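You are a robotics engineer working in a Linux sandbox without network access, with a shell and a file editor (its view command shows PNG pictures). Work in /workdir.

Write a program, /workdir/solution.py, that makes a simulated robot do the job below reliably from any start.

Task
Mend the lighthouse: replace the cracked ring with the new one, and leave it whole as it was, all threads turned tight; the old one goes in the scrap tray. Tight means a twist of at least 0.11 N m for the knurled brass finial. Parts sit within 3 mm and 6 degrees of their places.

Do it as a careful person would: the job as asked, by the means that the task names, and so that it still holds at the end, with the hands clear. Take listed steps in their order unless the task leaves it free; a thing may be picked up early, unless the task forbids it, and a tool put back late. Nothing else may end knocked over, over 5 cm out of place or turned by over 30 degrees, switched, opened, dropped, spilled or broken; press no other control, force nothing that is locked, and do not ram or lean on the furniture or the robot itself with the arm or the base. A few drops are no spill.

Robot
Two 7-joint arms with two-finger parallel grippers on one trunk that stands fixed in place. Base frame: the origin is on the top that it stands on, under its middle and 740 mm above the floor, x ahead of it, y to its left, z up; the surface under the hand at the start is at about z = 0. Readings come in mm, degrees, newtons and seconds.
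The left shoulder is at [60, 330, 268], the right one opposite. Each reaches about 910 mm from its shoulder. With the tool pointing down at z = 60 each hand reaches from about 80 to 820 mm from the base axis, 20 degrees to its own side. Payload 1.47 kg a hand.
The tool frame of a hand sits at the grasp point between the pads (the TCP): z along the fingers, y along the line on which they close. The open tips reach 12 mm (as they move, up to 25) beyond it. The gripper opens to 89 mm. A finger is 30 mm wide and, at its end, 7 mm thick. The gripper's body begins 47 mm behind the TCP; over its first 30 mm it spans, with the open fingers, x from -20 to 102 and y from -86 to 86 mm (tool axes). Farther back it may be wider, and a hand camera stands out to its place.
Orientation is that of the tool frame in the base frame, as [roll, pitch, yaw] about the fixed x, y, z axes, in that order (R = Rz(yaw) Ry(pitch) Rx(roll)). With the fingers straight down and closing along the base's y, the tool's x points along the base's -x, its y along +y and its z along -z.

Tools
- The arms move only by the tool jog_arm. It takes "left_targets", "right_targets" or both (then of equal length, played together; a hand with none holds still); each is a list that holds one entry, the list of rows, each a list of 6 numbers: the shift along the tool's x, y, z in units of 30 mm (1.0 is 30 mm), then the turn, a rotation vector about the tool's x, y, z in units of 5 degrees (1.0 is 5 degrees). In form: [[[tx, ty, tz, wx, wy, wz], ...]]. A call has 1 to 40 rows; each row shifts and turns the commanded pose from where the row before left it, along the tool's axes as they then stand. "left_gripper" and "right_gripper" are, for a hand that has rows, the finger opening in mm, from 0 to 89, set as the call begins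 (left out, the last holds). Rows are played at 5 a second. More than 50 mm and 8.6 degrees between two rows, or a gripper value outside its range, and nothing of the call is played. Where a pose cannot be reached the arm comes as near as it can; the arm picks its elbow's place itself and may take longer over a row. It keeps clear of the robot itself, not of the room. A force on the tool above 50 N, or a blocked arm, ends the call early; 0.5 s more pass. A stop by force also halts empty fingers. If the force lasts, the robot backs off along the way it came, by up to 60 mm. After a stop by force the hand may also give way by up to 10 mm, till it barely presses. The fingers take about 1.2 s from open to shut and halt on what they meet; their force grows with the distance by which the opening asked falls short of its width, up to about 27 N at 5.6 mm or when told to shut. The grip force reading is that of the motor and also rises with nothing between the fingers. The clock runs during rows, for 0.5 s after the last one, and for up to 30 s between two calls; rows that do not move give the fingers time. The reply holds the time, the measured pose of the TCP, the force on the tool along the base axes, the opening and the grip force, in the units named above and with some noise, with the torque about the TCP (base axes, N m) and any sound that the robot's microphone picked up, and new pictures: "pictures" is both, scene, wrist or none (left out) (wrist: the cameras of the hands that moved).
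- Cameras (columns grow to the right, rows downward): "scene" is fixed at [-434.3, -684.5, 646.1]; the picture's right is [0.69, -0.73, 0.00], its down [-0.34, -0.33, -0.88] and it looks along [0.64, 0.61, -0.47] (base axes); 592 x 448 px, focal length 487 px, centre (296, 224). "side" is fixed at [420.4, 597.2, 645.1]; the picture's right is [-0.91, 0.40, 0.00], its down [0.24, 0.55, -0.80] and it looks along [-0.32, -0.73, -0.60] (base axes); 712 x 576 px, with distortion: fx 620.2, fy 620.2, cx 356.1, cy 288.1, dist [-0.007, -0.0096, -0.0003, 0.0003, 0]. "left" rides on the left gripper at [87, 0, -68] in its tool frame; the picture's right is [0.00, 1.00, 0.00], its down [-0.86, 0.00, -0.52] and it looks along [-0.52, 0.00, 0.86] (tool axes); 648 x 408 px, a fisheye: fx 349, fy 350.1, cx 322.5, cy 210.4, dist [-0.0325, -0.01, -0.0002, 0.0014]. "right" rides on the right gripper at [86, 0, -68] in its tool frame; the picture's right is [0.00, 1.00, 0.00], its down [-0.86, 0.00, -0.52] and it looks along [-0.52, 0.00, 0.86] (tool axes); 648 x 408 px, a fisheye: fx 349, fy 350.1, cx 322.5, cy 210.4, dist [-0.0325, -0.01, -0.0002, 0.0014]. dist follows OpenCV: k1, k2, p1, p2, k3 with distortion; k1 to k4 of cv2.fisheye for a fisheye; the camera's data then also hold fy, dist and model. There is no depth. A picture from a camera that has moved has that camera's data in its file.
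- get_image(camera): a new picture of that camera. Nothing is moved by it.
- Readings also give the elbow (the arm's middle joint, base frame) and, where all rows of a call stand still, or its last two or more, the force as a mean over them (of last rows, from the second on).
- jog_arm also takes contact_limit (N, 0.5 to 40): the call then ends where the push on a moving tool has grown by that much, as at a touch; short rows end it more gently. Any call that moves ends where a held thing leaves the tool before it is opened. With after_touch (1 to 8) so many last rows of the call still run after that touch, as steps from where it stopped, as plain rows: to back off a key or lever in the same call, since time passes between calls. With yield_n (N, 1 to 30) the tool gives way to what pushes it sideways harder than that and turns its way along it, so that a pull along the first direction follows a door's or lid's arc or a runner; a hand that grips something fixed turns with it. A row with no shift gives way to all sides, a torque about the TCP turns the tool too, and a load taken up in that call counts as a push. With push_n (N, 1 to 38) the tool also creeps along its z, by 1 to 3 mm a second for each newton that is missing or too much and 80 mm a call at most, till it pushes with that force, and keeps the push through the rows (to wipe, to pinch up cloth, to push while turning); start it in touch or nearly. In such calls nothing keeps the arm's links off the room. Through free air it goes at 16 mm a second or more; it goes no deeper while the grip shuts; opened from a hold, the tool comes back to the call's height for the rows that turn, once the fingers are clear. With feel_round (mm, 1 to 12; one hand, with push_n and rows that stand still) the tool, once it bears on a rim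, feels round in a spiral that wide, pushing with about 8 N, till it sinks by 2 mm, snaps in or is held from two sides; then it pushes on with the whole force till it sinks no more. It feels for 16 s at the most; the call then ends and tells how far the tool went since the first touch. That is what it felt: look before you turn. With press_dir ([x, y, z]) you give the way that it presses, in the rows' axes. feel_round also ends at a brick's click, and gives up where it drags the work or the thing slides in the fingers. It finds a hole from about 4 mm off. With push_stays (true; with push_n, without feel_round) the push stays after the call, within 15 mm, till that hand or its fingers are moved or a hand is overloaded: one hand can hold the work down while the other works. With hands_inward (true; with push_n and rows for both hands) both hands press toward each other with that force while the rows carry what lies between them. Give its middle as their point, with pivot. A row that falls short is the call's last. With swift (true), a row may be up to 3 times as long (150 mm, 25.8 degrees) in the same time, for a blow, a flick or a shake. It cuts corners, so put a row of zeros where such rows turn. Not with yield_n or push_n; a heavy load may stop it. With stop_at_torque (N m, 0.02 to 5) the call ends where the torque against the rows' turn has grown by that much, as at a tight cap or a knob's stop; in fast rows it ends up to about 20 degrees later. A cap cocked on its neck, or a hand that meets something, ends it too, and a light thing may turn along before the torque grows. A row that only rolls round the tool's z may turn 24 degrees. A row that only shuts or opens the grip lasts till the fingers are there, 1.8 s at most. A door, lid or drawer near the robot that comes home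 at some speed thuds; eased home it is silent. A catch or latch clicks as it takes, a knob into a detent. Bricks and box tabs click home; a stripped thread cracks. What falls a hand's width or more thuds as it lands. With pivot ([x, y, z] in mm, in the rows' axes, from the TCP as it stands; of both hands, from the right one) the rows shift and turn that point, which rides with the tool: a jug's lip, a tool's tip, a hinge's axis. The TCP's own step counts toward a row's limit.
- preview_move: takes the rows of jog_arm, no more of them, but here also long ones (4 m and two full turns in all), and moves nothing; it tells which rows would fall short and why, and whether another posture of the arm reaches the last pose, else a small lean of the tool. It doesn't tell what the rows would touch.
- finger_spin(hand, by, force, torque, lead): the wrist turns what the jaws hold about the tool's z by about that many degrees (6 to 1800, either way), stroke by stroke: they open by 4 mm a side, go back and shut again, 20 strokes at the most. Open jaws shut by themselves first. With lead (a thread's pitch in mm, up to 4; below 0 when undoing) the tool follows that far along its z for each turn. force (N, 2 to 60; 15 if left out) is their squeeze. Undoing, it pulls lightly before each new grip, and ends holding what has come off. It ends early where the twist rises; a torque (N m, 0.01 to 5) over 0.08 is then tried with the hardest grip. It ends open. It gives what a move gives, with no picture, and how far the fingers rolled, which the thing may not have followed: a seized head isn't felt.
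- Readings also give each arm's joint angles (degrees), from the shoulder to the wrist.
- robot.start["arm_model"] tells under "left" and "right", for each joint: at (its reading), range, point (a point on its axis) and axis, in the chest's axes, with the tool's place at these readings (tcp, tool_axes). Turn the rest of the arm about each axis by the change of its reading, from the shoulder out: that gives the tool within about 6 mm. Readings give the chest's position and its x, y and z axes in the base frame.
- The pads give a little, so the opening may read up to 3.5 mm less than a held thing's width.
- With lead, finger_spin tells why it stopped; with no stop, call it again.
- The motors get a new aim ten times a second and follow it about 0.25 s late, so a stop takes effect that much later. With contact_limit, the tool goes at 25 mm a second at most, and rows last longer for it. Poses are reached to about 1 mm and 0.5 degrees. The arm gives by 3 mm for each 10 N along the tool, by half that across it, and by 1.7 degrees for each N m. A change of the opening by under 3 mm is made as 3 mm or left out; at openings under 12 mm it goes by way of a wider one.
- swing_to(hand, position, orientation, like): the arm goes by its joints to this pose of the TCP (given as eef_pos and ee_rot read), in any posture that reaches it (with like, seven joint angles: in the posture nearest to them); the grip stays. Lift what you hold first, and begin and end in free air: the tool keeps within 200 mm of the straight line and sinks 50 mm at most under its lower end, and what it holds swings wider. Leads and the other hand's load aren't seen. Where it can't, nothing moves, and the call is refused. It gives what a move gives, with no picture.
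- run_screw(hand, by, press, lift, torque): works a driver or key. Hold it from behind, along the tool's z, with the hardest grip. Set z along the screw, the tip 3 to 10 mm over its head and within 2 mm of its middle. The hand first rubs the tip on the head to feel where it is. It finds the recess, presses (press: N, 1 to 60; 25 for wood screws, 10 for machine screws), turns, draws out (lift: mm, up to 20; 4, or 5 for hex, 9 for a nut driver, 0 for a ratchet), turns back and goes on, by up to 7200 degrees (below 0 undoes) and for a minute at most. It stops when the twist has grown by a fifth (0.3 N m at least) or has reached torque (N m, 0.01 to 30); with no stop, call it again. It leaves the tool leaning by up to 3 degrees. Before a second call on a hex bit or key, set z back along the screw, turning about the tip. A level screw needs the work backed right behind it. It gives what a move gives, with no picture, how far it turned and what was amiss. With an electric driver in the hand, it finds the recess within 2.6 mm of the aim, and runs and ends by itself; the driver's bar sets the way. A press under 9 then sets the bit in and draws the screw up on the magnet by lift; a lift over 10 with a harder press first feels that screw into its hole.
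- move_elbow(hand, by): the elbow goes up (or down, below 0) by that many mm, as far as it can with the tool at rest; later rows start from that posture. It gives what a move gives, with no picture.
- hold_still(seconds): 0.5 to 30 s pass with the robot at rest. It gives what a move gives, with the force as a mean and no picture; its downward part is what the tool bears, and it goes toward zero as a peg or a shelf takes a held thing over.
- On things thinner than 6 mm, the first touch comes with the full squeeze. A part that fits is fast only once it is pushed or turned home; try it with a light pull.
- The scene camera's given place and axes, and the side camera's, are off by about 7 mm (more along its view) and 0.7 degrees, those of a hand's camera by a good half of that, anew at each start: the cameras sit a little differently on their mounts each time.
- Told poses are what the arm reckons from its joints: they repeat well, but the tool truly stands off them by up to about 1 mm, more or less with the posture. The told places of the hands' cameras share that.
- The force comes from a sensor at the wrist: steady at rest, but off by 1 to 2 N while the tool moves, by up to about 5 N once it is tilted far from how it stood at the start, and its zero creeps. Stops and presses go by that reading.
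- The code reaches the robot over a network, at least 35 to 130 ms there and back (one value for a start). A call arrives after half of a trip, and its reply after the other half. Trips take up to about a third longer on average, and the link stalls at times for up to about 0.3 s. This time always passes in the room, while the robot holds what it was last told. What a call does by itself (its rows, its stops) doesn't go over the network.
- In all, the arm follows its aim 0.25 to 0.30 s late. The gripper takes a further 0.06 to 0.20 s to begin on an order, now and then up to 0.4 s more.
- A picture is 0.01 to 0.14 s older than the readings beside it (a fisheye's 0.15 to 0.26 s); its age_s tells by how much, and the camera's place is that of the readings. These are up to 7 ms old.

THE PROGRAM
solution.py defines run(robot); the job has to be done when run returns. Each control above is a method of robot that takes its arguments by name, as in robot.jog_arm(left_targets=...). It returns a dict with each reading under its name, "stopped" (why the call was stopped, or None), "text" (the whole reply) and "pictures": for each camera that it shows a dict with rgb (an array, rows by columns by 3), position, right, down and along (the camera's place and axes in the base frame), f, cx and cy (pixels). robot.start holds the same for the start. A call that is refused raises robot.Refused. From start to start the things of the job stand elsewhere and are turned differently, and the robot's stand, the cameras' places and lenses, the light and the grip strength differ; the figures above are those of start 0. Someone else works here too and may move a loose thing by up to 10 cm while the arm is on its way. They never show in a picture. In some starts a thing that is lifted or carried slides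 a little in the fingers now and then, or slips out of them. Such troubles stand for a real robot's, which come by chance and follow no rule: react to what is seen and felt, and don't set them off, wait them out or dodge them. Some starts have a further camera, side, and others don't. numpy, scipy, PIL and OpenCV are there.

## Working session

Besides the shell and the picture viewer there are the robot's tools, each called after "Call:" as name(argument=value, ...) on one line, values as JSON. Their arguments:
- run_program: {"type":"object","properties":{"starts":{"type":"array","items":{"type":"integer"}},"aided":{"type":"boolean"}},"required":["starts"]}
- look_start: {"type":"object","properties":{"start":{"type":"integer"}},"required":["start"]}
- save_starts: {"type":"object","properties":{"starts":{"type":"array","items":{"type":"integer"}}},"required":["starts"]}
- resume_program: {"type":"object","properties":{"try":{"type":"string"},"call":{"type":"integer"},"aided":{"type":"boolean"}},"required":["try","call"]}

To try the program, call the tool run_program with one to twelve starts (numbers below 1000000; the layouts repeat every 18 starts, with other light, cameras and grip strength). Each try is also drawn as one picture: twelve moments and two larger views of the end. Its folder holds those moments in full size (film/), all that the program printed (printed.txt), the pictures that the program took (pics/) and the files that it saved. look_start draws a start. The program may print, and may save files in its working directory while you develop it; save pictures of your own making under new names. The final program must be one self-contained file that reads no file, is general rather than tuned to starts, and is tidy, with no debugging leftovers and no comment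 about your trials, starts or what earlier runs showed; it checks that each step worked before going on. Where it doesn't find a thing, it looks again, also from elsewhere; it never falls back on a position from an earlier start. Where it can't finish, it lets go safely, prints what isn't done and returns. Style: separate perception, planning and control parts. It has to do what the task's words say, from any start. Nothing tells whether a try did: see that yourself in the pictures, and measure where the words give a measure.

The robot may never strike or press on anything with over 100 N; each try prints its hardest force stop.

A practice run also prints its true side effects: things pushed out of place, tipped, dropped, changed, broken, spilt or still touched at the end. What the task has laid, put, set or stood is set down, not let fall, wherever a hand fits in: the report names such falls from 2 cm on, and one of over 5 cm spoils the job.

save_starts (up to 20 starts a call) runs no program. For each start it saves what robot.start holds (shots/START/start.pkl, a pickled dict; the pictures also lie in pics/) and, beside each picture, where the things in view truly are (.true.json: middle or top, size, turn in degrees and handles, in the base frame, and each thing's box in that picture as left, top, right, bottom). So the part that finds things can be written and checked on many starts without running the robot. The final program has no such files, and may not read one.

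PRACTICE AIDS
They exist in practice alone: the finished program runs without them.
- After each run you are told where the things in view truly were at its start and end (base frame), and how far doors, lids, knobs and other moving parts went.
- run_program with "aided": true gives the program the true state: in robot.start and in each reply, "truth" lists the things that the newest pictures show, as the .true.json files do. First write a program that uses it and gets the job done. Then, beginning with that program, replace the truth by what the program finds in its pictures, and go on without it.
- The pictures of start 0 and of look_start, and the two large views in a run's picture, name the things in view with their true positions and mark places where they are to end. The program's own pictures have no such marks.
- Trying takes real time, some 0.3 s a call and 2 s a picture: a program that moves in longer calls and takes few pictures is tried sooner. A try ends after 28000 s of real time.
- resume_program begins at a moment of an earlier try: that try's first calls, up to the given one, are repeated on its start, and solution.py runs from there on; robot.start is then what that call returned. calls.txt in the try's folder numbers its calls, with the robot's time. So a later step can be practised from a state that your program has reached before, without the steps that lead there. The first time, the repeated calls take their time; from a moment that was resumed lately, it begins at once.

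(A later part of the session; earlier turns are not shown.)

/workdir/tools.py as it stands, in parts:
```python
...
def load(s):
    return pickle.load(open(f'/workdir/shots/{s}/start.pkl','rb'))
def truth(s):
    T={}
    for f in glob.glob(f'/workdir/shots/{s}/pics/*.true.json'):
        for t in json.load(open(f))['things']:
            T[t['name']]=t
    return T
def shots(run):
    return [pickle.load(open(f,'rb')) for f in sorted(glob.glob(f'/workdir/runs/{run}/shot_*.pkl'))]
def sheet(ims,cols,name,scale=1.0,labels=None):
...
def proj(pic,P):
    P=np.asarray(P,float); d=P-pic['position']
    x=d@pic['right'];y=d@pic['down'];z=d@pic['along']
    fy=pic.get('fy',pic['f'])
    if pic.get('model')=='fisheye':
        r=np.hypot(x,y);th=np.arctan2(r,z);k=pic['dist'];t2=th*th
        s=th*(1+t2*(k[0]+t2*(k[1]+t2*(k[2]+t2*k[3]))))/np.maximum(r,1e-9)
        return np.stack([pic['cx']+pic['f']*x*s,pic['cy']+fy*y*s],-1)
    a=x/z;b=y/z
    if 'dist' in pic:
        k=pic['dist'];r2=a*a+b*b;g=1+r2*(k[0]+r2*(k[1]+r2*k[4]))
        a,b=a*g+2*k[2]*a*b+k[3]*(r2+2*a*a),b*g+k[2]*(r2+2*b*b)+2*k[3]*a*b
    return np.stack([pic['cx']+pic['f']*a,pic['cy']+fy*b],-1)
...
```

```bash
cd /workdir && grep -v "every row" runs/012_start0/prev.txt | sed 's/None [0-9.]* //; s/hand would fall short: //; s/no clear posture reaches the last pose from here/NCP/; s/the arm would meet//; s/about the base axes//; s/it does with the tool turned by//' | cut -c1-150 | grep -E "^left (finial|new|tray)|^right tray" | awk 'NR%2==1'
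```

```text
left finial -165 -246 left row 6 (row 6:  the other arm; short by 115.0 mm and 0.0 degrees; another posture of the arm reaches the last pose)
left finial -135 -216 left row 4, 5 (row 4:  the other arm; short by 8.0 mm and 3.0 degrees; NCP;  [-24.0, 17.0, 0.0] degrees )
left finial -105 -186 left row 5 (row 5:  the other arm; short by 46.0 mm and 0.0 degrees; another posture of the arm reaches the last pose)
left finial -60 -141 left row 3, 4 (row 3:  the other arm; short by 23.0 mm and 6.0 degrees; NCP;  [-23.0, -19.0, 0.0] degrees )
left finial -30 -111 left row 2, 3 (row 2:  the other arm; short by 10.0 mm and 2.0 degrees; NCP;  [-28.0, 11.0, 0.0] degrees )
left finial 15 -66 left row 3 (row 3:  the other arm; short by 115.0 mm and 0.0 degrees; another posture of the arm reaches the last pose)
left finial 45 -36 left row 1, 2 (row 1:  the other arm; short by 9.0 mm and 1.0 degrees; NCP;  [-17.0, -24.0, 0.0] degrees )
left finial 75 -6 left row 2 (row 2:  the other arm; short by 46.0 mm and 0.0 degrees; another posture of the arm reaches the last pose)
left new -150 -235 left row 5 (row 5:  the robot's body; short by 29.0 mm and 0.0 degrees; NCP;  [-15.0, 22.0, 14.0] degrees )
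left new -45 -130 left row 4 (row 4:  the robot's body; short by 33.0 mm and 0.0 degrees; NCP)
left new -15 -100 left row 3 (row 3:  the robot's body; short by 41.0 mm and 0.0 degrees; NCP)
left new 15 -70 left row 3 (row 3:  the robot's body; short by 83.0 mm and 0.0 degrees; NCP)
left new 45 -40 left row 2 (row 2:  the robot's body; short by 20.0 mm and 0.0 degrees; NCP;  [-1.0, 14.0, -5.0] degrees )
left new 75 -10 left row 2 (row 2:  the robot's body; short by 147.0 mm and 0.0 degrees; NCP;  [-15.0, 24.0, -10.0] degrees )
left new 105 20 left row 2 (row 2:  the robot's body; short by 84.0 mm and 0.0 degrees; NCP;  [13.0, 5.0, 7.0] degrees )
left new 135 50 left row 2 (row 2:  the robot's body; short by 63.0 mm and 0.0 degrees; NCP)
left new 165 80 left row 3 (row 3:  the robot's body; short by 51.0 mm and 0.0 degrees; NCP)
left tray -45 -120 left row 3 (row 3:  the robot's body; short by 146.0 mm and 0.0 degrees; another posture of the arm reaches the last pose)
left tray -15 -90 left row 3 (row 3:  the robot's body; short by 172.0 mm and 0.0 degrees; NCP;  [0.0, 13.0, -7.0] degrees )
left tray 15 -60 left row 2 (row 2: joint 2, 4 at its end (1 is at the shoulder); short by 177.0 mm and 0.0 degrees; NCP;  [13.0, 8.0, 0.0] degrees )
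left tray 45 -30 left row 2 (row 2: joint 2, 4 at its end (1 is at the shoulder); short by 101.0 mm and 0.0 degrees; NCP;  [12.0, -7.0, 7.0] degrees )
left tray 75 0 left row 2 (row 2:  the robot's body; short by 19.0 mm and 0.0 degrees; another posture of the arm reaches the last pose)
right tray -150 -65 right row 2, 3 (row 2:  the other arm; short by 27.0 mm and 3.0 degrees; NCP;  [11.0, -24.0, 14.0] degrees )
right tray -120 -35 right row 1, 2 (row 1:  the other arm; short by 32.0 mm and 2.0 degrees; NCP;  [11.0, -8.0, 7.0] degrees )
right tray -90 -5 right row 1, 2 (row 1:  the other arm; short by 12.0 mm and 1.0 degrees; another posture of the arm reaches the last pose)
right tray -60 25 right row 1, 2 (row 1:  the other arm; short by 26.0 mm and 2.0 degrees; another posture of the arm reaches the last pose)
right tray -30 55 right row 1, 2 (row 1:  the other arm; short by 6.0 mm and 1.0 degrees; another posture of the arm reaches the last pose)
right tray 15 100 right row 3 (row 3:  the other arm; short by 166.0 mm and 0.0 degrees; another posture of the arm reaches the last pose)
right tray 45 130 right row 4 (row 4:  the other arm; short by 175.0 mm and 0.0 degrees; another posture of the arm reaches the last pose)
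right tray 90 175 right row 4 (row 4:  the other arm; short by 244.0 mm and 0.0 degrees; another posture of the arm reaches the last pose)
right tray 120 205 right row 4, 5 (row 4:  the other arm; short by 10.0 mm and 3.0 degrees; another posture of the arm reaches the last pose)
right tray 150 235 right row 4, 5 (row 4:  the other arm; short by 21.0 mm and 8.0 degrees; another posture of the arm reaches the last pose)
```

```bash
cd /workdir
cat > dev/col.py <<'EOF'
import sys; sys.path.insert(0,'/workdir')
from tools import *
import matplotlib; matplotlib.use('Agg')
import matplotlib.pyplot as plt
def circ(c,r,z,n=40): a=np.linspace(0,2*np.pi,n,endpoint=False); return np.c_[c[0]+r*np.cos(a),c[1]+r*np.sin(a),np.full(n,z)]
def samp(pic,P):
    uv=proj(pic,P); H,W=pic['rgb'].shape[:2]
    ok=(uv[:,0]>1)&(uv[:,0]<W-2)&(uv[:,1]>1)&(uv[:,1]<H-2)
    uv=np.round(uv[ok]).astype(int); return pic['rgb'][uv[:,1],uv[:,0]].astype(float)
for s in range(6):
  S=shots(f'010_start{s}'); T=truth(s); L=T['cracked ring']['centre']; N=T['new ring']['centre']; TR=T['mayak scrap']['top']
  for i,d in enumerate(S):
    if i not in (0,1,2,3,4,7,9): continue
    pic=d['pic']; t=np.median(np.vstack([samp(pic,circ(L,r,0)) for r in (90,110,130,150)]),0)
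    f=lambda P:np.round(np.median(samp(pic,P),0)/t,2).tolist()
    print(s,i,t,'blue',f(circ(L,64,6)),'ring',f(circ(N,14,30)),'roof',f(circ(L,19,129)),'tray',f(circ(TR,25,4)),'fin',f(circ(L,4,156)))
EOF
python3 dev/col.py 2>&1 | grep -v Warn | cut -c1-200
```

```text
Traceback (most recent call last):
  File "/workdir/dev/col.py", line 3, in <module>
    import matplotlib; matplotlib.use('Agg')
    ^^^^^^^^^^^^^^^^^
ModuleNotFoundError: No module named 'matplotlib'
```

```bash
cd /workdir && sed -i '/matplotlib/d' dev/col.py && python3 dev/col.py 2>&1 | grep -v Warn | cut -c1-200 | tr -d ' ' | sed 's/\(blue\|ring\|roof\|tray\|fin\)/ \1/g; s/0\././g'; python3 -c "
from tools import *
S=shots('005_start3')+shots('006_start3')+shots('007_start3')
c=lambda i,x,y,w=110:S[i]['pic']['rgb'][max(0,y-w):y+w,x-w:x+w]
ims=[c(0,325,285),c(6,325,285),c(12,325,295),c(18,325,295),c(23+15,325,290),c(23+14,325,230),c(23+4,325,298),c(23+24,325,290)]
sheet(ims,4,'a',2.2)
"
```

```text
return_methods._mean(a,axis=axis,dtype=dtype,
ret=um.true_divide(
00[165.153.131.5] blue[.6,.64,.77] ring[.9,.83,.83] roof[.92,.92,.89] tray[.37,.4,.53] fin[.92,.94,1.03]
01[145.131.11.] blue[.31,.5,.75] ring[.76,.25,.26] roof[.28,.29,.3] tray[.52,.58,.69] fin[.27,.26,.28]
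02[175.16.14.] blue[.51,.48,.58] ring[.81,.51,.56] roof[.35,.47,.45] tray[.5,.55,.63] fin[.81,.65,.34]
03[163.5148.5135.] blue[.54,.55,.59] ring[.92,.59,.67] roof[.33,.49,.4] tray[.57,.62,.73] fin[.87,.7,.41]
04[151.136.116.] blue[.31,.5,.72] ring[.78,.26,.26] roof[.32,.52,.5] tray[.5,.55,.65] fin[.69,.53,.22]
07[158.142.12.] blue[.3,.49,.7] ring[.78,.26,.27] roof[.32,.54,.48] tray[.49,.55,.66] fin[.72,.55,.23]
09[166.151.13.] blue[.36,.5,.73] ring[.82,.35,.4] roof[.36,.55,.51] tray[.52,.56,.66] fin[.87,.68,.32]
10[166.5153.5142.] blue[.57,.59,.66] ring[.55,.3,.29] roof[.38,.51,.44] tray[.54,.59,.65] fin[.7,.56,.26]
11[182.162.147.] blue[.36,.56,.82] ring[.43,.45,.44] roof[.38,.56,.49] tray[.56,.61,.72] fin[.56,.48,.37]
12[189.5193.189.] blue[.43,.51,.57] ring[.86,.43,.48] roof[.37,.54,.55] tray[.62,.68,.81] fin[.86,.73,.37]
13[186.5181.5172.] blue[.31,.5,.73] ring[.85,.33,.36] roof[.38,.6,.54] tray[.56,.62,.74] fin[.86,.7,.34]
14[202.205.198.] blue[.35,.54,.78] ring[.86,.4,.46] roof[.33,.54,.53] tray[.56,.62,.74] fin[.74,.57,.26]
17[194.197.189.] blue[.3,.53,.78] ring[.86,.39,.43] roof[.31,.53,.48] tray[.56,.62,.75] fin[.71,.54,.29]
19[168.169.164.] blue[.32,.55,.82] ring[1.0,.62,.73] roof[.32,.56,.51] tray[.67,.74,.89] fin[.75,.58,.28]
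20[172.155.137.] blue[.83,.84,.85] ring[.51,.16,.15] roof[.47,.56,.5] tray[.49,.51,.58] fin[.39,.46,.33]
21[191.174.156.] blue[.37,.45,.62] ring[.79,.28,.28] roof[.38,.61,.61] tray[.52,.57,.68] fin[.92,.83,.63]
22[172.5165.515.5] blue[.3,.51,.75] ring[.79,.25,.27] roof[.4,.61,.58] tray[.51,.57,.67] fin[.64,.52,.33]
23[17.163.145.5] blue[.58,.56,.67] ring[.88,.85,.84] roof[.65,.57,.56] tray[.5,.56,.67] fin[.95,.94,.94]
24[186.17.152.] blue[.33,.51,.74] ring[.74,.25,.27] roof[.32,.5,.48] tray[.54,.6,.71] fin[.64,.49,.22]
27[183.166.148.] blue[.35,.53,.74] ring[.7,.23,.24] roof[.33,.51,.45] tray[.56,.63,.74] fin[.62,.49,.27]
29[175.159.141.] blue[.29,.52,.79] ring[.79,.27,.28] roof[.29,.53,.51] tray[.58,.64,.77] fin[.69,.53,.23]
30[192.18.162.] blue[.35,.49,.69] ring[.82,.32,.34] roof[.62,.55,.44] tray[.48,.52,.62] fin[.97,.98,.99]
31[185.185.177.] blue[.35,.55,.8] ring[.81,.34,.37] roof[.4,.62,.55] tray[.48,.52,.62] fin[.75,.59,.37]
32[205.5202.191.] blue[.36,.56,.81] ring[.85,.44,.5] roof[.49,.62,.6] tray[.51,.56,.65] fin[.82,.76,.66]
33[18.177.165.] blue[.29,.52,.79] ring[.81,.31,.33] roof[.38,.58,.55] tray[.49,.54,.63] fin[.74,.58,.27]
34[19.189.182.] blue[.36,.57,.79] ring[.85,.44,.51] roof[.32,.57,.56] tray[nan,nan,nan] fin[.82,.65,.31]
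37[191.19.182.] blue[.3,.52,.77] ring[.87,.46,.53] roof[.32,.53,.48] tray[nan,nan,nan] fin[.74,.58,.29]
39[181.181.172.] blue[.35,.54,.79] ring[.91,.53,.62] roof[.37,.59,.56] tray[.5,.55,.65] fin[.78,.62,.32]
40[127.5112.5104.] blue[.71,.76,.92] ring[.91,.95,.89] roof[.53,.64,.59] tray[.65,.74,.82] fin[.63,.9,.89]
41[17.159.5144.] blue[.46,.56,.69] ring[.83,.5,.52] roof[.48,.53,.47] tray[.51,.57,.67] fin[.5,.55,.65]
42[217.213.198.] blue[.43,.53,.72] ring[.85,.43,.49] roof[.5,.59,.59] tray[.59,.65,.76] fin[.83,.79,.71]
43[15.5145.133.5] blue[.42,.6,.86] ring[.94,.41,.46] roof[.83,.79,.85] tray[.69,.77,.92] fin[.83,.79,.85]
44[168.159.5144.] blue[.49,.55,.6] ring[.8,.33,.35] roof[.32,.47,.4] tray[.54,.6,.69] fin[.72,.6,.33]
47[174.164.147.] blue[.4,.46,.55] ring[nan,nan,nan] roof[.42,.52,.45] tray[.54,.6,.71] fin[.74,.58,.3]
49[175.164.149.] blue[.39,.6,.88] ring[.92,.57,.64] roof[.25,.29,.28] tray[.54,.6,.71] fin[.18,.18,.17]
50[19.5158.131.] blue[.44,.52,.65] ring[.88,.38,.38] roof[.81,.66,.58] tray[.88,.87,.95] fin[1.12,1.13,1.13]
51[189.182.165.] blue[.37,.56,.81] ring[.87,.36,.39] roof[.34,.57,.5] tray[.51,.55,.65] fin[.75,.6,.36]
52[172.171.159.] blue[.43,.47,.53] ring[.85,.44,.49] roof[.44,.55,.54] tray[.56,.62,.72] fin[.8,.77,.74]
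53[191.5189.5188.] blue[1.06,1.07,1.09] ring[1.07,1.04,1.07] roof[1.16,1.18,1.22] tray[.46,.49,.52] fin[1.2,1.22,1.26]
54[163.162.149.] blue[.29,.54,.79] ring[.82,.3,.32] roof[.31,.55,.55] tray[.5,.56,.66] fin[.69,.53,.24]
57[164.163.149.] blue[.3,.55,.8] ring[.83,.3,.32] roof[.37,.56,.53] tray[.52,.57,.67] fin[.71,.56,.34]
59[183.182.5169.] blue[.39,.57,.81] ring[.91,.51,.58] roof[.21,.2,.2] tray[.55,.6,.69] fin[.16,.16,.16]
```

View /workdir/v/a.png

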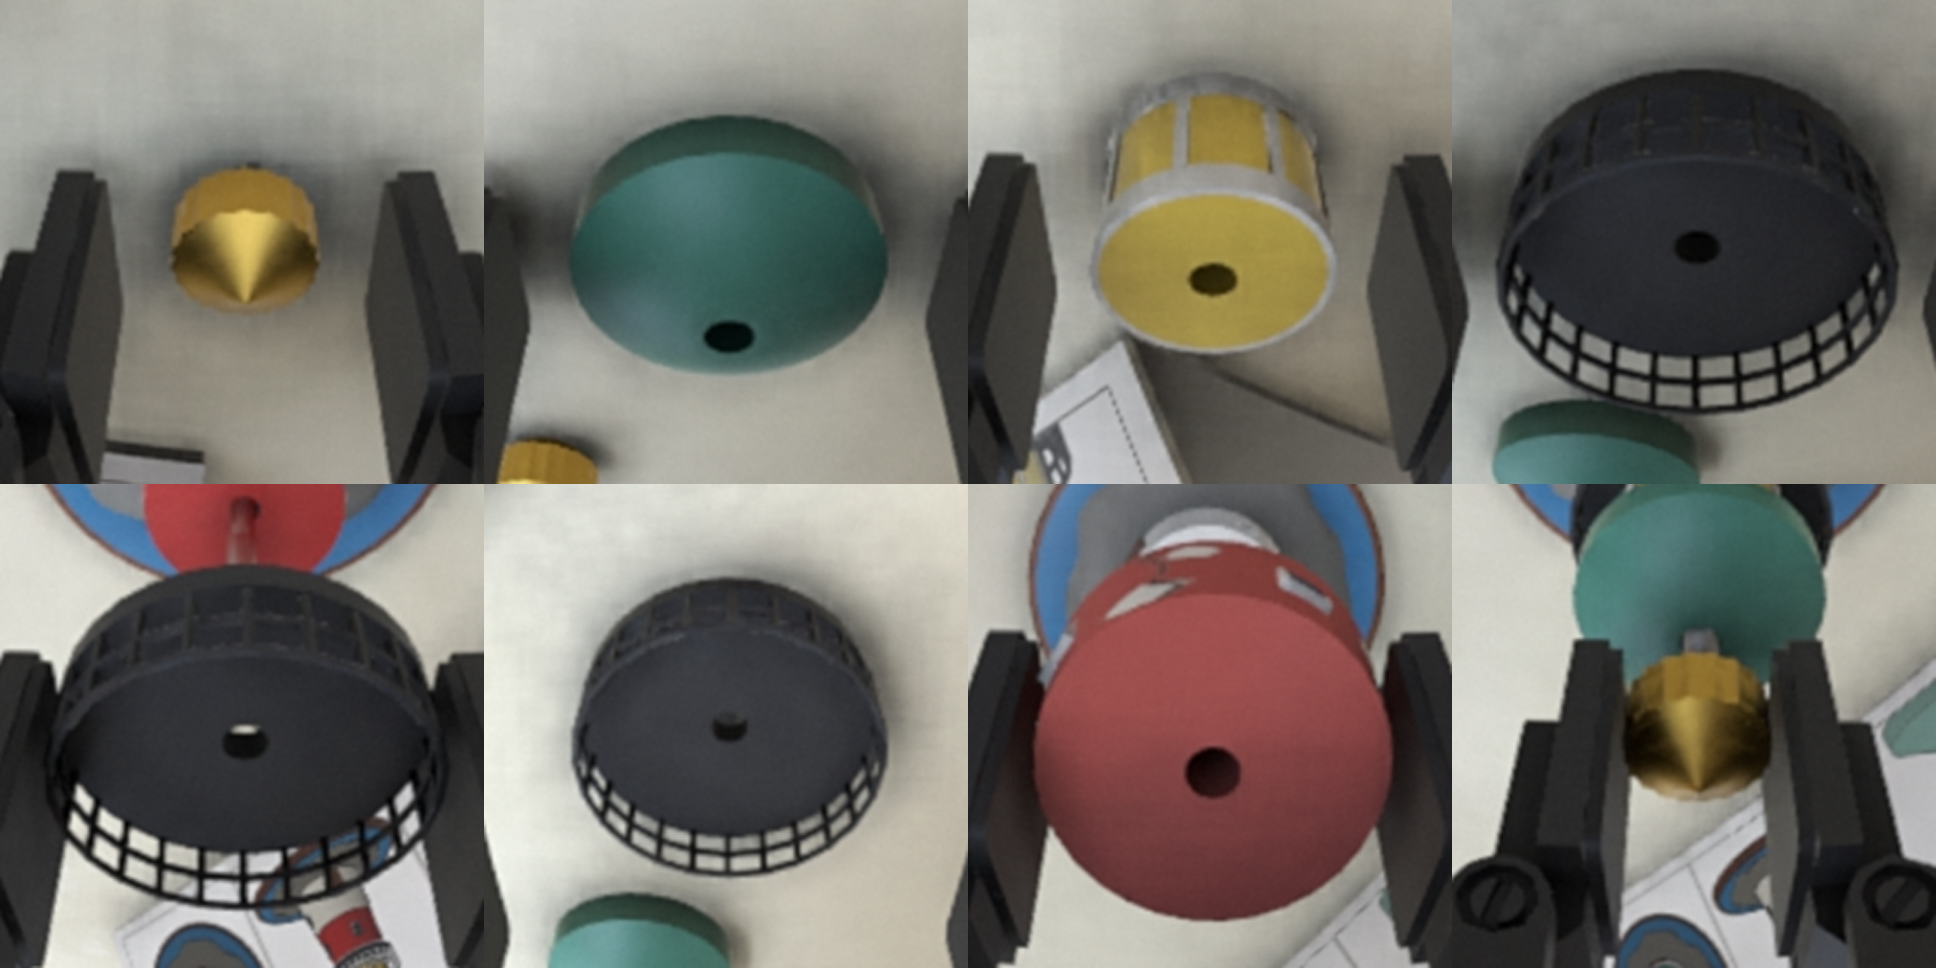

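```bash
mkdir -p /workdir/src && cd /workdir && cat > src/a_head.py <<'EOF'
"""Mend the lighthouse: swap the cracked ring for the new one and screw the finial tight.

The file has four parts: the models of the things, perception, planning and control.
Lengths are in mm and angles in degrees, in the base frame unless a name says otherwise.
"""
from dataclasses import dataclass, field, replace

import cv2
import numpy as np
from scipy.optimize import least_squares
from scipy.spatial.transform import Rotation

UP = np.array([0.0, 0.0, 1.0])


class Trouble(Exception):
    """A step did not work out."""


def wrap(angle, period=360.0):
    return (angle + period / 2) % period - period / 2


def heading(angle):
    """Level unit vector (or vectors) at this azimuth."""
    a = np.radians(angle)
    return np.stack([np.cos(a), np.sin(a), np.zeros_like(a)], -1)


def azimuth(v):
    return np.degrees(np.arctan2(v[..., 1], v[..., 0]))


def unit(v):
    return v / np.maximum(np.linalg.norm(v, axis=-1, keepdims=True), 1e-9)


def at(xy, z):
    return np.array([xy[0], xy[1], z], float)


def gap(a, b):
    """Level distance between two places."""
    return float(np.hypot(a[0] - b[0], a[1] - b[1]))


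def circle(radius, z=0.0, n=48):
    return radius * heading(np.arange(n) * 360.0 / n) + z * UP


def frame_along(axis):
    """A rotation whose z is this axis."""
    side = unit(np.cross([0.0, 1.0, 0.0] if abs(axis[1]) < 0.9 else [1.0, 0.0, 0.0], axis))
    return np.column_stack([side, np.cross(axis, side), axis])


EOF
cat > dev/p1.py <<'EOF'
import sys; sys.path.insert(0,'/workdir')
exec(open('/workdir/src/a_head.py').read())
from tools import shots, truth, sheet, load
CUES={'red':(1,-1,0),'green':(-1,1,0),'yellow':(0,1,-1),'blue':(-1,0,1),'dark':(-1/3,-1/3,-1/3)}
class View:
    def __init__(self, picture):
        self.rgb=picture['rgb']; self.told=(np.array(picture['position'],float),np.array([picture[k] for k in('right','down','along')],float))
        self.focal=np.array([picture['f'],picture.get('fy',picture['f'])]); self.centre=np.array([picture['cx'],picture['cy']])
        self.dist=picture.get('dist'); self.fisheye=picture.get('model')=='fisheye'
        self.mount(np.zeros(6))
        self.colour=self.rgb.astype(np.float32)/np.median(self.rgb.reshape(-1,3),0).astype(np.float32)
    def mount(self,e):
        self.position=self.told[0]+e[:3]@self.told[1]; self.axes=Rotation.from_rotvec(e[3:],degrees=True).as_matrix()@self.told[1]
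    def project(self,P):
        q=(P-self.position)@self.axes.T
        r=np.maximum(np.hypot(q[...,0],q[...,1]),1e-9); th=np.arctan2(r,q[...,2]); k=self.dist; t2=th*th
        s=th*(1+t2*(k[0]+t2*(k[1]+t2*(k[2]+t2*k[3]))))/r
        return self.centre+self.focal*q[...,:2]*s[...,None]
    def cue(self,name): return self.colour@np.array(CUES[name],np.float32)
def pick(img,uv):
    uv=uv.astype(np.float32)
    from scipy.ndimage import map_coordinates
    return map_coordinates(img,[uv[...,1],uv[...,0]],order=1,cval=np.nan)
def hull(view,prof,o,ax,n=90):
    P=o+np.vstack([circle(r,z,120) for r,z in prof])@frame_along(ax).T
    q=(P-view.position)@frame_along(unit(P.mean(0)-view.position)); g=q[:,:2]/q[:,2:]
    i=cv2.convexHull((g*1000).astype(np.float32),returnPoints=False).ravel(); i=np.r_[i,i[0]]
    s=np.r_[0,np.cumsum(np.linalg.norm(np.diff(g[i],axis=0),axis=1))]
    t=np.linspace(0,s[-1],n,endpoint=False)
    Q=np.stack([np.interp(t,s,P[i,k]) for k in range(3)],-1)
    uv=view.project(Q); T=unit(np.roll(uv,-1,0)-np.roll(uv,1,0)); N=T[:,::-1]*[1,-1]
    N*=np.sign(np.sum((uv-uv.mean(0))*N))
    return Q,uv,N
def edges(view,cue,uv,N,reach):
    t=np.arange(-reach-1.5,reach+1.51,0.25)
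    L=pick(cv2.GaussianBlur(view.cue(cue),(0,0),0.7),uv[:,None]+N[:,None]*t[:,None])
    D=L[:,:-10]-L[:,10:]; D=np.nan_to_num(D,nan=0); tt=t[5:-5]
    k=np.clip(np.argmax(D,1),1,len(tt)-2); r=np.arange(len(uv))
    a,b,c=D[r,k-1],D[r,k],D[r,k+1]
    off=tt[k]+0.25*np.clip(0.5*(a-c)/np.minimum(a-2*b+c,-1e-6),-1,1)
    return off,np.where(abs(off)<reach,b,0)
if __name__=='__main__':
    S=[d for r in('002_start3','004_start3','005_start3','006_start3','007_start3','010_start3') for d in shots(r) if d['pose'] is not None and d['pic'].get('model')=='fisheye']
    S=[d for d in S if np.linalg.norm(d['pic']['position'][:2]-[240,-50])<230]
    V=[View(d['pic']) for d in S]; print(len(V))
    x=np.array([0,0,0,0,0,0,240,-50,70,7.])
    for reach in (10,6,3,2):
        obs=[]
        for v in V:
            v.mount(x[:6]); Q,uv,N=hull(v,[(x[8],0)],at(x[6:8],x[9]),UP)
            off,c=edges(v,'blue',uv,N,reach); ok=c>0.2
            obs.append((unit(Q-at(x[6:8],x[9]))[ok],(uv+N*off[:,None])[ok],N[ok]))
        def res(x):
            out=[]
            for v,(U,uv,N) in zip(V,obs):
                v.mount(x[:6]); out.append(np.sum((v.project(at(x[6:8],x[9])+U*x[8])-uv)*N,1))
            return out
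        x=least_squares(lambda x:np.concatenate(res(x)),x,loss='soft_l1',f_scale=0.3).x
        print(np.round(x,2),np.median(abs(np.concatenate(res(x)))))
    print([round(float(np.median(abs(r))),2) for r in res(x) if len(r)])
    np.save('/workdir/dev/m3.npy',x)
EOF
python3 dev/p1.py
```

```text
62
[-2.6200e+00  1.8300e+00  2.2000e+00  5.0000e-02 -3.2000e-01  2.6000e-01
  2.3923e+02 -4.9480e+01  6.9840e+01  1.1570e+01] 0.40318496245045654
[-2.6600e+00  1.8500e+00  2.2000e+00  5.0000e-02 -3.3000e-01  2.5000e-01
  2.3922e+02 -4.9480e+01  6.9860e+01  1.1590e+01] 0.40064455143761457
[-2.7800e+00  1.8400e+00  2.1500e+00  4.0000e-02 -3.5000e-01  2.5000e-01
  2.3921e+02 -4.9480e+01  6.9880e+01  1.1570e+01] 0.3950189584522066
[-2.8800e+00  1.8300e+00  2.0400e+00  5.0000e-02 -3.6000e-01  2.4000e-01
  2.3917e+02 -4.9500e+01  6.9900e+01  1.1650e+01] 0.37633245645887503
[0.4, 1.19, 0.43, 0.41, 0.16, 0.4, 1.08, 1.12, 0.14, 0.48, 0.14, 0.15, 0.15, 0.16, 0.16, 0.13, 0.15, 0.22, 1.05, 0.82, 0.7, 0.31, 0.17, 0.24, 1.22, 0.12, 0.42, 0.37, 0.9, 0.19, 0.15, 0.29, 0.95, 1.12, 1.28, 0.98, 0.5, 0.3, 0.8, 0.54, 0.68, 0.31, 0.28, 0.31, 0.42, 0.16, 0.88, 0.4, 0.46, 0.31, 0.33, 0.87, 1.38, 1.39, 0.25, 0.67, 1.06, 1.14, 0.75, 0.23, 0.92]
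```

```bash
cd /workdir && cat > dev/p2.py <<'EOF'
from p1 import *
np.set_printoptions(suppress=True,precision=2,linewidth=200)
x=np.load('/workdir/dev/m3.npy')
S=[(r,d) for r in('002_start3','005_start3','006_start3','010_start3') for d in shots(r) if d['pose'] is not None and d['pic'].get('model')=='fisheye']
print({k:v for k,v in S[0][1]['pic'].items() if k!='rgb'})
for r,d in S:
    if np.linalg.norm(d['pic']['position'][:2]-[240,-50])>230: continue
    v=View(d['pic']); v.mount(x[:6]); Q,uv,N=hull(v,[(x[8],0)],at(x[6:8],x[9]),UP)
    off,c=edges(v,'blue',uv,N,4); ok=c>0.2
    if ok.sum()<30: continue
    s=least_squares(lambda p:(N[ok]@p[:2]+p[2]-off[ok]),np.zeros(3),loss='soft_l1',f_scale=0.2)
    p,R=d['pose']; 
    print(r[:3],d['tag'][:14].ljust(14),ok.sum(),s.x,round(np.median(abs(s.fun)),2),uv.mean(0).round(),'tcp',p,'az',round(np.degrees(np.arctan2(R[0,1],-R[1,1]))),'cam',(v.told[0]-p)@R,d['pic'].get('age_s'))
EOF
cd dev && python3 p2.py | cut -c1-330
```

```text
{'position': array([152.5, -48.4, 368.7]), 'right': array([ 0.,  1., -0.]), 'down': array([ 0.86, -0.  ,  0.52]), 'along': array([ 0.52, -0.  , -0.86]), 'f': 349.0, 'cx': 322.5, 'cy': 210.4, 'fy': 350.1, 'dist': array([-0.03, -0.01, -0.  ,  0.  ]), 'model': 'fisheye', 'age_s': 0.238}
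002 a              79 [ 0.56 -0.21 -0.06] 0.08 [323. 100.] tcp [239.6 -49.4 299.7] az 180 cam [ 87.1    0.73 -69.  ] 0.238
002 b              76 [2.19 1.66 0.11] 0.12 [324. 125.] tcp [240.5 -50.2 200.4] az 180 cam [ 87.22   0.68 -68.55] 0.237
002 c              73 [ 0.43 -0.47  0.02] 0.09 [324. 125.] tcp [240.  -50.  200.2] az -120 cam [ 86.32   0.96 -68.8 ] 0.234
002 d              73 [-0.33 -0.48  0.14] 0.07 [327. 124.] tcp [240.  -50.3 200.9] az -60 cam [ 85.84   0.03 -68.7 ] 0.238
002 e              72 [ 0.06 -0.18  0.08] 0.11 [325. 125.] tcp [239.7 -50.  201.4] az -59 cam [ 85.74   0.34 -68.7 ] 0.232
002 g              33 [-1.45 -3.11  0.64] 0.1 [327.  13.] tcp [240.3 -49.9 150.1] az -120 cam [ 86.12   0.91 -68.74] 0.238
002 h              74 [ 0.62 -2.22 -0.25] 0.11 [184. 176.] tcp [197.6  76.4 200. ] az 180 cam [ 87.3    0.72 -68.7 ] 0.251
002 i              69 [-0.27 -0.11 -0.06] 0.12 [374. 312.] tcp [197.6  76.1 119. ] az 90 cam [ 87.35  -0.42 -68.76] 0.245
002 j              36 [-2.38 -0.8  -1.33] 0.1 [387. 387.] tcp [197.6  75.6  50. ] az 90 cam [ 87.34  -0.68 -68.99] 0.231
002 w70            76 [-0.05  0.09 -0.06] 0.12 [366. 253.] tcp [197.   76.4 200.3] az 90 cam [ 87.3   -0.56 -68.5 ] 0.225
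002 w55            65 [-0.06  0.05 -0.11] 0.11 [366. 253.] tcp [197.   76.4 200.3] az 90 cam [ 87.3   -0.56 -68.5 ] 0.236
002 w45            70 [ 0.01  0.1  -0.07] 0.11 [366. 253.] tcp [196.9  76.5 200.3] az 90 cam [ 87.2   -0.46 -68.5 ] 0.225
002 w35            73 [ 0.02  0.06 -0.09] 0.1 [366. 253.] tcp [196.9  76.4 200.2] az 90 cam [ 87.3   -0.46 -68.5 ] 0.237
002 w22            75 [ 0.05  0.1  -0.07] 0.08 [366. 253.] tcp [196.9  76.4 200.2] az 90 cam [ 87.3   -0.46 -68.5 ] 0.248
002 w0             66 [-0.09  0.25  0.02] 0.08 [366. 253.] tcp [196.9  76.4 200.2] az 90 cam [ 87.3   -0.56 -68.5 ] 0.227
005 finial_down    37 [ 0.52  5.02 -3.33] 0.14 [91. 49.] tcp [330.3  51.1  32.4] az 180 cam [ 87.12   0.63 -68.45] 0.228
005 finial_down2   33 [-2.58  1.69 -1.86] 0.09 [134.  37.] tcp [328.6  48.9  75.9] az -180 cam [ 87.22   0.67 -68.61] 0.249
005 roof_above     72 [-0.87  0.37 -0.15] 0.1 [322. 126.] tcp [239.8 -49.7 200.5] az 120 cam [ 87.59  -0.03 -68.6 ] 0.244
005 roof_held      70 [0.38 0.16 0.06] 0.11 [325. 150.] tcp [240.5 -50.  140.9] az 120 cam [ 87.49  -0.34 -68.75] 0.248
005 roof_up        70 [0.19 0.07 0.22] 0.1 [324. 133.] tcp [239.7 -50.1 176.6] az 120 cam [ 87.43  -0.38 -68.71] 0.245
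005 roof_up2       74 [0.35 0.32 0.17] 0.07 [323. 117.] tcp [240.  -50.1 230.5] az 120 cam [ 87.52  -0.17 -68.54] 0.225
005 lantern_above  72 [-1.41  0.84  0.12] 0.08 [324. 127.] tcp [239.  -49.8 200.6] az 120 cam [ 87.68   0.14 -68.75] 0.232
005 lantern_held   70 [ 0.06 -0.02  0.03] 0.12 [325. 156.] tcp [240.  -49.9 128.3] az 120 cam [ 87.76  -0.34 -68.55] 0.249
005 lantern_up     71 [0.59 0.27 0.1 ] 0.11 [325. 130.] tcp [240.5 -49.7 190.8] az 120 cam [ 87.37  -0.44 -68.64] 0.22
005 lantern_up2    74 [-0.47  0.14 -0.21] 0.08 [323. 116.] tcp [240.1 -49.9 229.8] az 120 cam [ 87.66  -0.28 -68.5 ] 0.223
005 gallery_above  71 [-1.14  0.02 -0.08] 0.09 [323. 126.] tcp [240.2 -49.5 199.8] az 120 cam [ 87.46  -0.23 -68.6 ] 0.23
005 gallery_held   70 [-0.32 -0.05  0.13] 0.12 [326. 168.] tcp [239.7 -50.5 106.4] az 120 cam [ 87.6   -0.36 -68.65] 0.222
005 gallery_up     81 [ 0.13  0.01 -0.07] 0.12 [325. 134.] tcp [239.7 -50.4 176.7] az 120 cam [ 87.52  -0.45 -68.55] 0.226
005 gallery_up2    88 [-0.41  0.11 -0.11] 0.08 [323. 117.] tcp [240.3 -50.1 230.2] az 120 cam [ 87.68  -0.23 -68.64] 0.229
005 rod            88 [-0.47  1.25 -0.17] 0.11 [323. 125.] tcp [240.  -49.9 200.8] az 120 cam [ 87.1   -0.06 -68.75] 0.234
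005 rod            76 [ 1.08 -1.78  0.22] 0.09 [324. 145.] tcp [240.2 -50.  150.2] az 120 cam [ 87.36  -0.53 -68.55] 0.234
005 rod            73 [ 2.49 -0.15  0.11] 0.15 [325. 167.] tcp [239.8 -50.2 107.8] az 120 cam [ 87.38   0.03 -68.6 ] 0.244
006 tilt_above     90 [ 0.93 -1.06  0.02] 0.1 [323. 227.] tcp [243.6 -56.1 207. ] az 120 cam [ 88.01  -0.22 -68.19] 0.238
006 tilt_at        64 [1.06 0.41 0.58] 0.11 [326. 248.] tcp [243.2 -56.5  78.9] az 120 cam [ 87.96  -0.03 -68.26] 0.235
006 tilt_held      64 [-0.07  0.58  0.35] 0.13 [326. 248.] tcp [243.2 -56.5  78.8] az 120 cam [ 87.88  -0.08 -68.29] 0.233
006 old_up         57 [1.12 0.08 0.23] 0.09 [323. 230.] tcp [243.8 -56.3 179. ] az 120 cam [ 87.83  -0.25 -68.04] 0.236
006 old_up         56 [-0.47 -0.66  0.02] 0.08 [323. 232.] tcp [239.6 -50.6 219.6] az 120 cam [ 87.84  -0.07 -68.26] 0.24
006 new            55 [-0.4   0.51 -0.22] 0.14 [292. 383.] tcp [201.1  70.2 157.3] az 120 cam [ 87.84   0.06 -68.19] 0.241
006 new            31 [0.53 0.99 1.17] 0.1 [284. 428.] tcp [202.2  69.7  87.5] az 120 cam [ 87.59  -0.52 -68.13] 0.241
006 new_in         51 [0.26 0.51 0.13] 0.08 [324. 234.] tcp [243.2 -55.9 158.1] az 120 cam [ 87.8   -0.46 -68.17] 0.225
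006 new_in         51 [0.57 0.3  0.14] 0.08 [324. 234.] tcp [242.9 -55.7 160.6] az 120 cam [ 87.7   -0.02 -68.24] 0.246
006 new_on         90 [ 0.   -0.01  0.17] 0.09 [323. 227.] tcp [243.5 -55.7 207.8] az 120 cam [ 87.88  -0.19 -68.35] 0.249
010 cal            84 [-0.84 -0.64 -0.13] 0.08 [322.  94.] tcp [239.6 -50.  328.8] az 57 cam [ 86.76  -0.96 -68.26] 0.23
010 cal            78 [ 1.36  0.03 -0.08] 0.08 [323.  99.] tcp [240.2 -50.6 300.1] az -33 cam [ 85.5    0.21 -68.6 ] 0.224
010 cal            73 [-1.57 -0.26  0.34] 0.09 [325. 123.] tcp [240.4 -49.5 205.1] az -33 cam [ 85.64   0.24 -68.6 ] 0.244
010 cal            72 [-0.28  1.08 -0.3 ] 0.12 [324. 125.] tcp [239.4 -50.  204.7] az 57 cam [ 86.45  -0.97 -68.6 ] 0.239
010 cal            74 [-0.22  0.25 -0.06] 0.1 [324. 124.] tcp [239.3 -50.  204.5] az 147 cam [ 87.53   0.2  -68.75] 0.243
010 ring           72 [-1.79 -0.87  0.25] 0.14 [462. 112.] tcp [227.   76.3 219.8] az 0 cam [ 85.7   -0.66 -68.8 ] 0.25
```

```bash
cd /workdir && cat > dev/p3.py <<'EOF'
from p1 import *
np.set_printoptions(suppress=True,precision=2,linewidth=200)
for s in range(6):
    S=[d for d in shots(f'010_start{s}') if d['pic'].get('model')=='fisheye']
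    h=[np.linalg.norm(d['pose'][0]-d['pic']['position']) for d in S]
    print('start',s)
    M0=None
    for d in S[2:]:
        v=View(d['pic']); p,R=d['pose']; M=v.told[1]@R
        if M0 is None: M0=M
        print('  az',round(np.degrees(np.arctan2(R[0,1],-R[1,1]))),p,(v.told[0]-p)@R,Rotation.from_matrix(M0.T@M).as_rotvec(degrees=True), d['pic']['along'].tolist() if s==0 else '')
    if s>=2: break
S=shots('002_start3')
for d in S:
    if d['tag'][0]=='w': print(d['pose'][0],d['pic']['position'],d['pic']['along'].tolist(),Rotation.from_matrix(d['pose'][1]).as_euler('xyz',degrees=True))
EOF
cd dev && python3 p3.py | cut -c1-200
```

```text
start 0
  az -81 [ 137.8 -150.5  328.2] [ 87.12   0.39 -67.91] [-0. -0. -0.] [-0.0859, 0.517, -0.8517]
  az -111 [ 138.9 -149.9  318.8] [ 87.54   0.09 -68.11] [-0.07 -0.04 -0.02] [0.1844, 0.4899, -0.8521]
  az -111 [ 138.9 -149.9  318.8] [ 87.6    0.12 -68.11] [-0.05 -0.05 -0.06] [0.1837, 0.4901, -0.8522]
  az -80 [ 139.5 -150.4  205.3] [ 87.     0.46 -67.85] [-0.03 -0.03 -0.08] [-0.0891, 0.5083, -0.8565]
  az -67 [ 140.2 -150.   205.2] [ 87.17   0.91 -67.89] [-0.06 -0.01 -0.06] [-0.2062, 0.4719, -0.8572]
  az 0 [122.4 -13.3 220.4] [ 86.24   0.14 -67.4 ] [-0.13  0.04  0.07] [-0.5156, -0.0052, -0.8568]
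  az 0 [145.6 159.9 250.2] [ 86.16   0.79 -68.2 ] [-0.23 -0.06 -0.01] [-0.5202, -0.0021, -0.854]
start 1
  az -73 [ 189.3 -100.2  330.8] [ 86.16   1.13 -68.5 ] [ 0. -0. -0.] 
  az -163 [ 191.1 -100.1  298.9] [ 87.17   0.7  -68.5 ] [-0.02  0.06  0.22] 
  az -163 [189.8 -99.8 205.1] [ 86.96   1.06 -67.7 ] [0.01 0.19 0.08] 
  az -73 [ 190.  -100.2  205.5] [ 85.96   1.14 -68.6 ] [-0.06  0.11 -0.05] 
  az 17 [190.3 -99.9 205. ] [ 85.9   -0.99 -68.2 ] [-0.08  0.1   0.1 ] 
  az 0 [166.3 -12.8 219.6] [ 86.04  -0.46 -68.4 ] [-0.2   0.21  0.13] 
  az 0 [137.5 124.8 250.2] [ 85.52  -0.44 -68.65] [-0.22  0.11  0.09] 
start 2
  az 71 [218.5 134.6 327.8] [ 85.27   0.46 -68.65] [-0.  0.  0.] 
  az -19 [218.7 133.3 300.2] [ 86.46   1.35 -68.41] [ 0.09  0.1  -0.01] 
  az -19 [219.7 134.  205.3] [ 86.33   1.15 -68.55] [0.05 0.07 0.04] 
  az 71 [218.3 134.  204.6] [ 85.29  -0.03 -68.65] [ 0.01  0.01 -0.03] 
  az 161 [218.8 134.  204.7] [ 86.68  -0.88 -68.65] [0.05 0.04 0.05] 
  az 0 [133.2 112.  219.5] [ 86.12   0.8  -68.65] [0.11 0.09 0.07] 
  az 0 [ 147.5 -165.9  249.4] [ 86.56   0.81 -68.8 ] [0.11 0.02 0.04] 
[197.   76.4 200.3] [196.2 163.7 268.8] [0.0027, -0.516, -0.8566] [179.8   0.   90. ]Traceback (most recent call last):
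  File "/workdir/dev/p3.py", line 15, in <module>
    if d['tag'][0]=='w': print(d['pose'][0],d['pic']['position'],d['pic']['along'].tolist(),Rotation.from_matrix(d['pose'][1]).as_euler('xyz',degrees=True))
                               ~~~~~~~~~^^^
TypeError: 'NoneType' object is not subscriptable
```

```bash
cd /workdir && cat > dev/p4.py <<'EOF'
from p1 import *
np.set_printoptions(suppress=True,precision=2,linewidth=200)
def run(S,L,mode,free=True):
    V=[View(d['pic']) for d in S]
    p,R=S[0]['pose']; M=V[0].told[1]@R; c=np.mean([(v.told[0]-d['pose'][0])@d['pose'][1] for v,d in zip(V,S)],0)
    for v,d in zip(V,S):
        p,R=d['pose']
        if mode=='tcp': v.told=(p+R@c,M@R.T)
        if mode=='mix': v.told=(p+R@c,v.told[1])
    x=np.array([0,0,0,0,0,0,L[0],L[1],70,11.5])
    for reach in (10,6,3,2):
        obs=[]
        for v in V:
            v.mount(x[:6]); Q,uv,N=hull(v,[(x[8],0)],at(x[6:8],x[9]),UP)
            off,cc=edges(v,'blue',uv,N,reach+2); ok=cc>0.2
            obs.append((unit(Q-at(x[6:8],x[9]))[ok],(uv+N*off[:,None])[ok],N[ok]))
        def res(x):
            out=[]
            for v,(U,uv,N) in zip(V,obs):
                v.mount(x[:6]); out.append(np.sum((v.project(at(x[6:8],x[9])+U*x[8])-uv)*N,1))
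            return out+[np.array([] if free else [(x[8]-70)*100,(x[9]-12)*10])]
        x=least_squares(lambda x:np.concatenate(res(x)),x,loss='soft_l1',f_scale=0.3).x
    print(mode,len(V),x-np.r_[np.zeros(6),L[:2],0,0],round(np.median(abs(np.concatenate(res(x)))),3))
S=[d for r in('002_start3','005_start3','006_start3','007_start3') for d in shots(r) if d['pose'] is not None and d['pic'].get('model')=='fisheye']
S=[d for d in S if np.linalg.norm(d['pic']['position'][:2]-[240,-50])<230]
for m in ('told','tcp','mix'): run(S,[240,-50],m)
S=[d for d in S if 'held' in d['tag'] or d['tag'][0]=='w' or d['tag'] in 'e']
for m in ('told','tcp','mix'): run(S,[240,-50],m)
for s in range(6):
    S=[d for d in shots(f'010_start{s}') if d['tag'] in('cal','ring')]
    print(s)
    for m in ('told','tcp'): run(S,truth(s)['cracked ring']['centre'],m,False)
EOF
cd dev && python3 p4.py | cut -c1-200
```

```text
told 54 [-2.71  1.9   2.21  0.05 -0.32  0.28 -0.79  0.41 69.88 11.6 ] 0.373
tcp 54 [-2.76  2.42  3.4   0.01 -0.32  0.39 -0.15 -0.54 69.86 10.74] 0.41
mix 54 [-2.7   2.19  3.23  0.04 -0.35  0.34 -0.09 -0.27 69.9  10.67] 0.401
told 16 [-2.37  1.04  2.95  0.23 -0.28  0.47 -0.78  0.63 69.62 11.79] 0.156
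tcp 16 [-1.88  1.69  4.03  0.1  -0.29  0.56  0.01 -0.28 69.59 11.11] 0.169
mix 16 [-1.88  1.4   3.79  0.21 -0.28  0.64  0.04  0.   69.66 10.99] 0.158
0
told 6 [ 3.81  2.31  3.29 -0.17  0.07  0.46 -1.79 -0.48 70.   12.  ] 0.196
tcp 6 [ 1.66  1.97  3.59 -0.04 -0.14  0.86 -0.36  0.49 70.   12.  ] 0.234
1
told 6 [ 0.6  -1.96 -4.98  0.36  0.57  0.4  -0.3   0.48 70.   12.  ] 0.548
tcp 6 [-0.84 -0.36 -4.47  0.08  0.44  0.21  0.49 -0.42 70.   12.  ] 0.306
2
told 6 [ 1.57  0.78 -0.47  0.79  0.02 -0.03 -0.13 -0.78 70.   12.  ] 0.137
tcp 6 [ 0.45  0.63 -0.67  0.79 -0.16 -0.15  0.54  0.08 70.   12.  ] 0.188
3
told 6 [-1.68  0.52  0.34  0.37 -0.16 -0.06 -0.79  0.68 70.   12.  ] 0.461
tcp 6 [-0.76  0.97  0.4   0.28 -0.17  0.18 -0.1  -0.17 70.   12.  ] 0.388
4
told 6 [ -0.88  -0.72 -14.94  -0.1    0.68   0.08   1.23   0.78  70.    12.  ] 0.261
tcp 6 [ -1.89   0.17 -14.59  -0.12   0.57   0.05   0.13   0.45  70.    12.  ] 0.339
5
told 6 [-3.16  5.74  0.51 -0.26  0.22 -0.17  0.82  1.01 70.01 12.  ] 0.309
tcp 6 [-1.52  5.29  0.62 -0.23  0.41 -0.23 -0.19  0.28 70.   12.  ] 0.332
```

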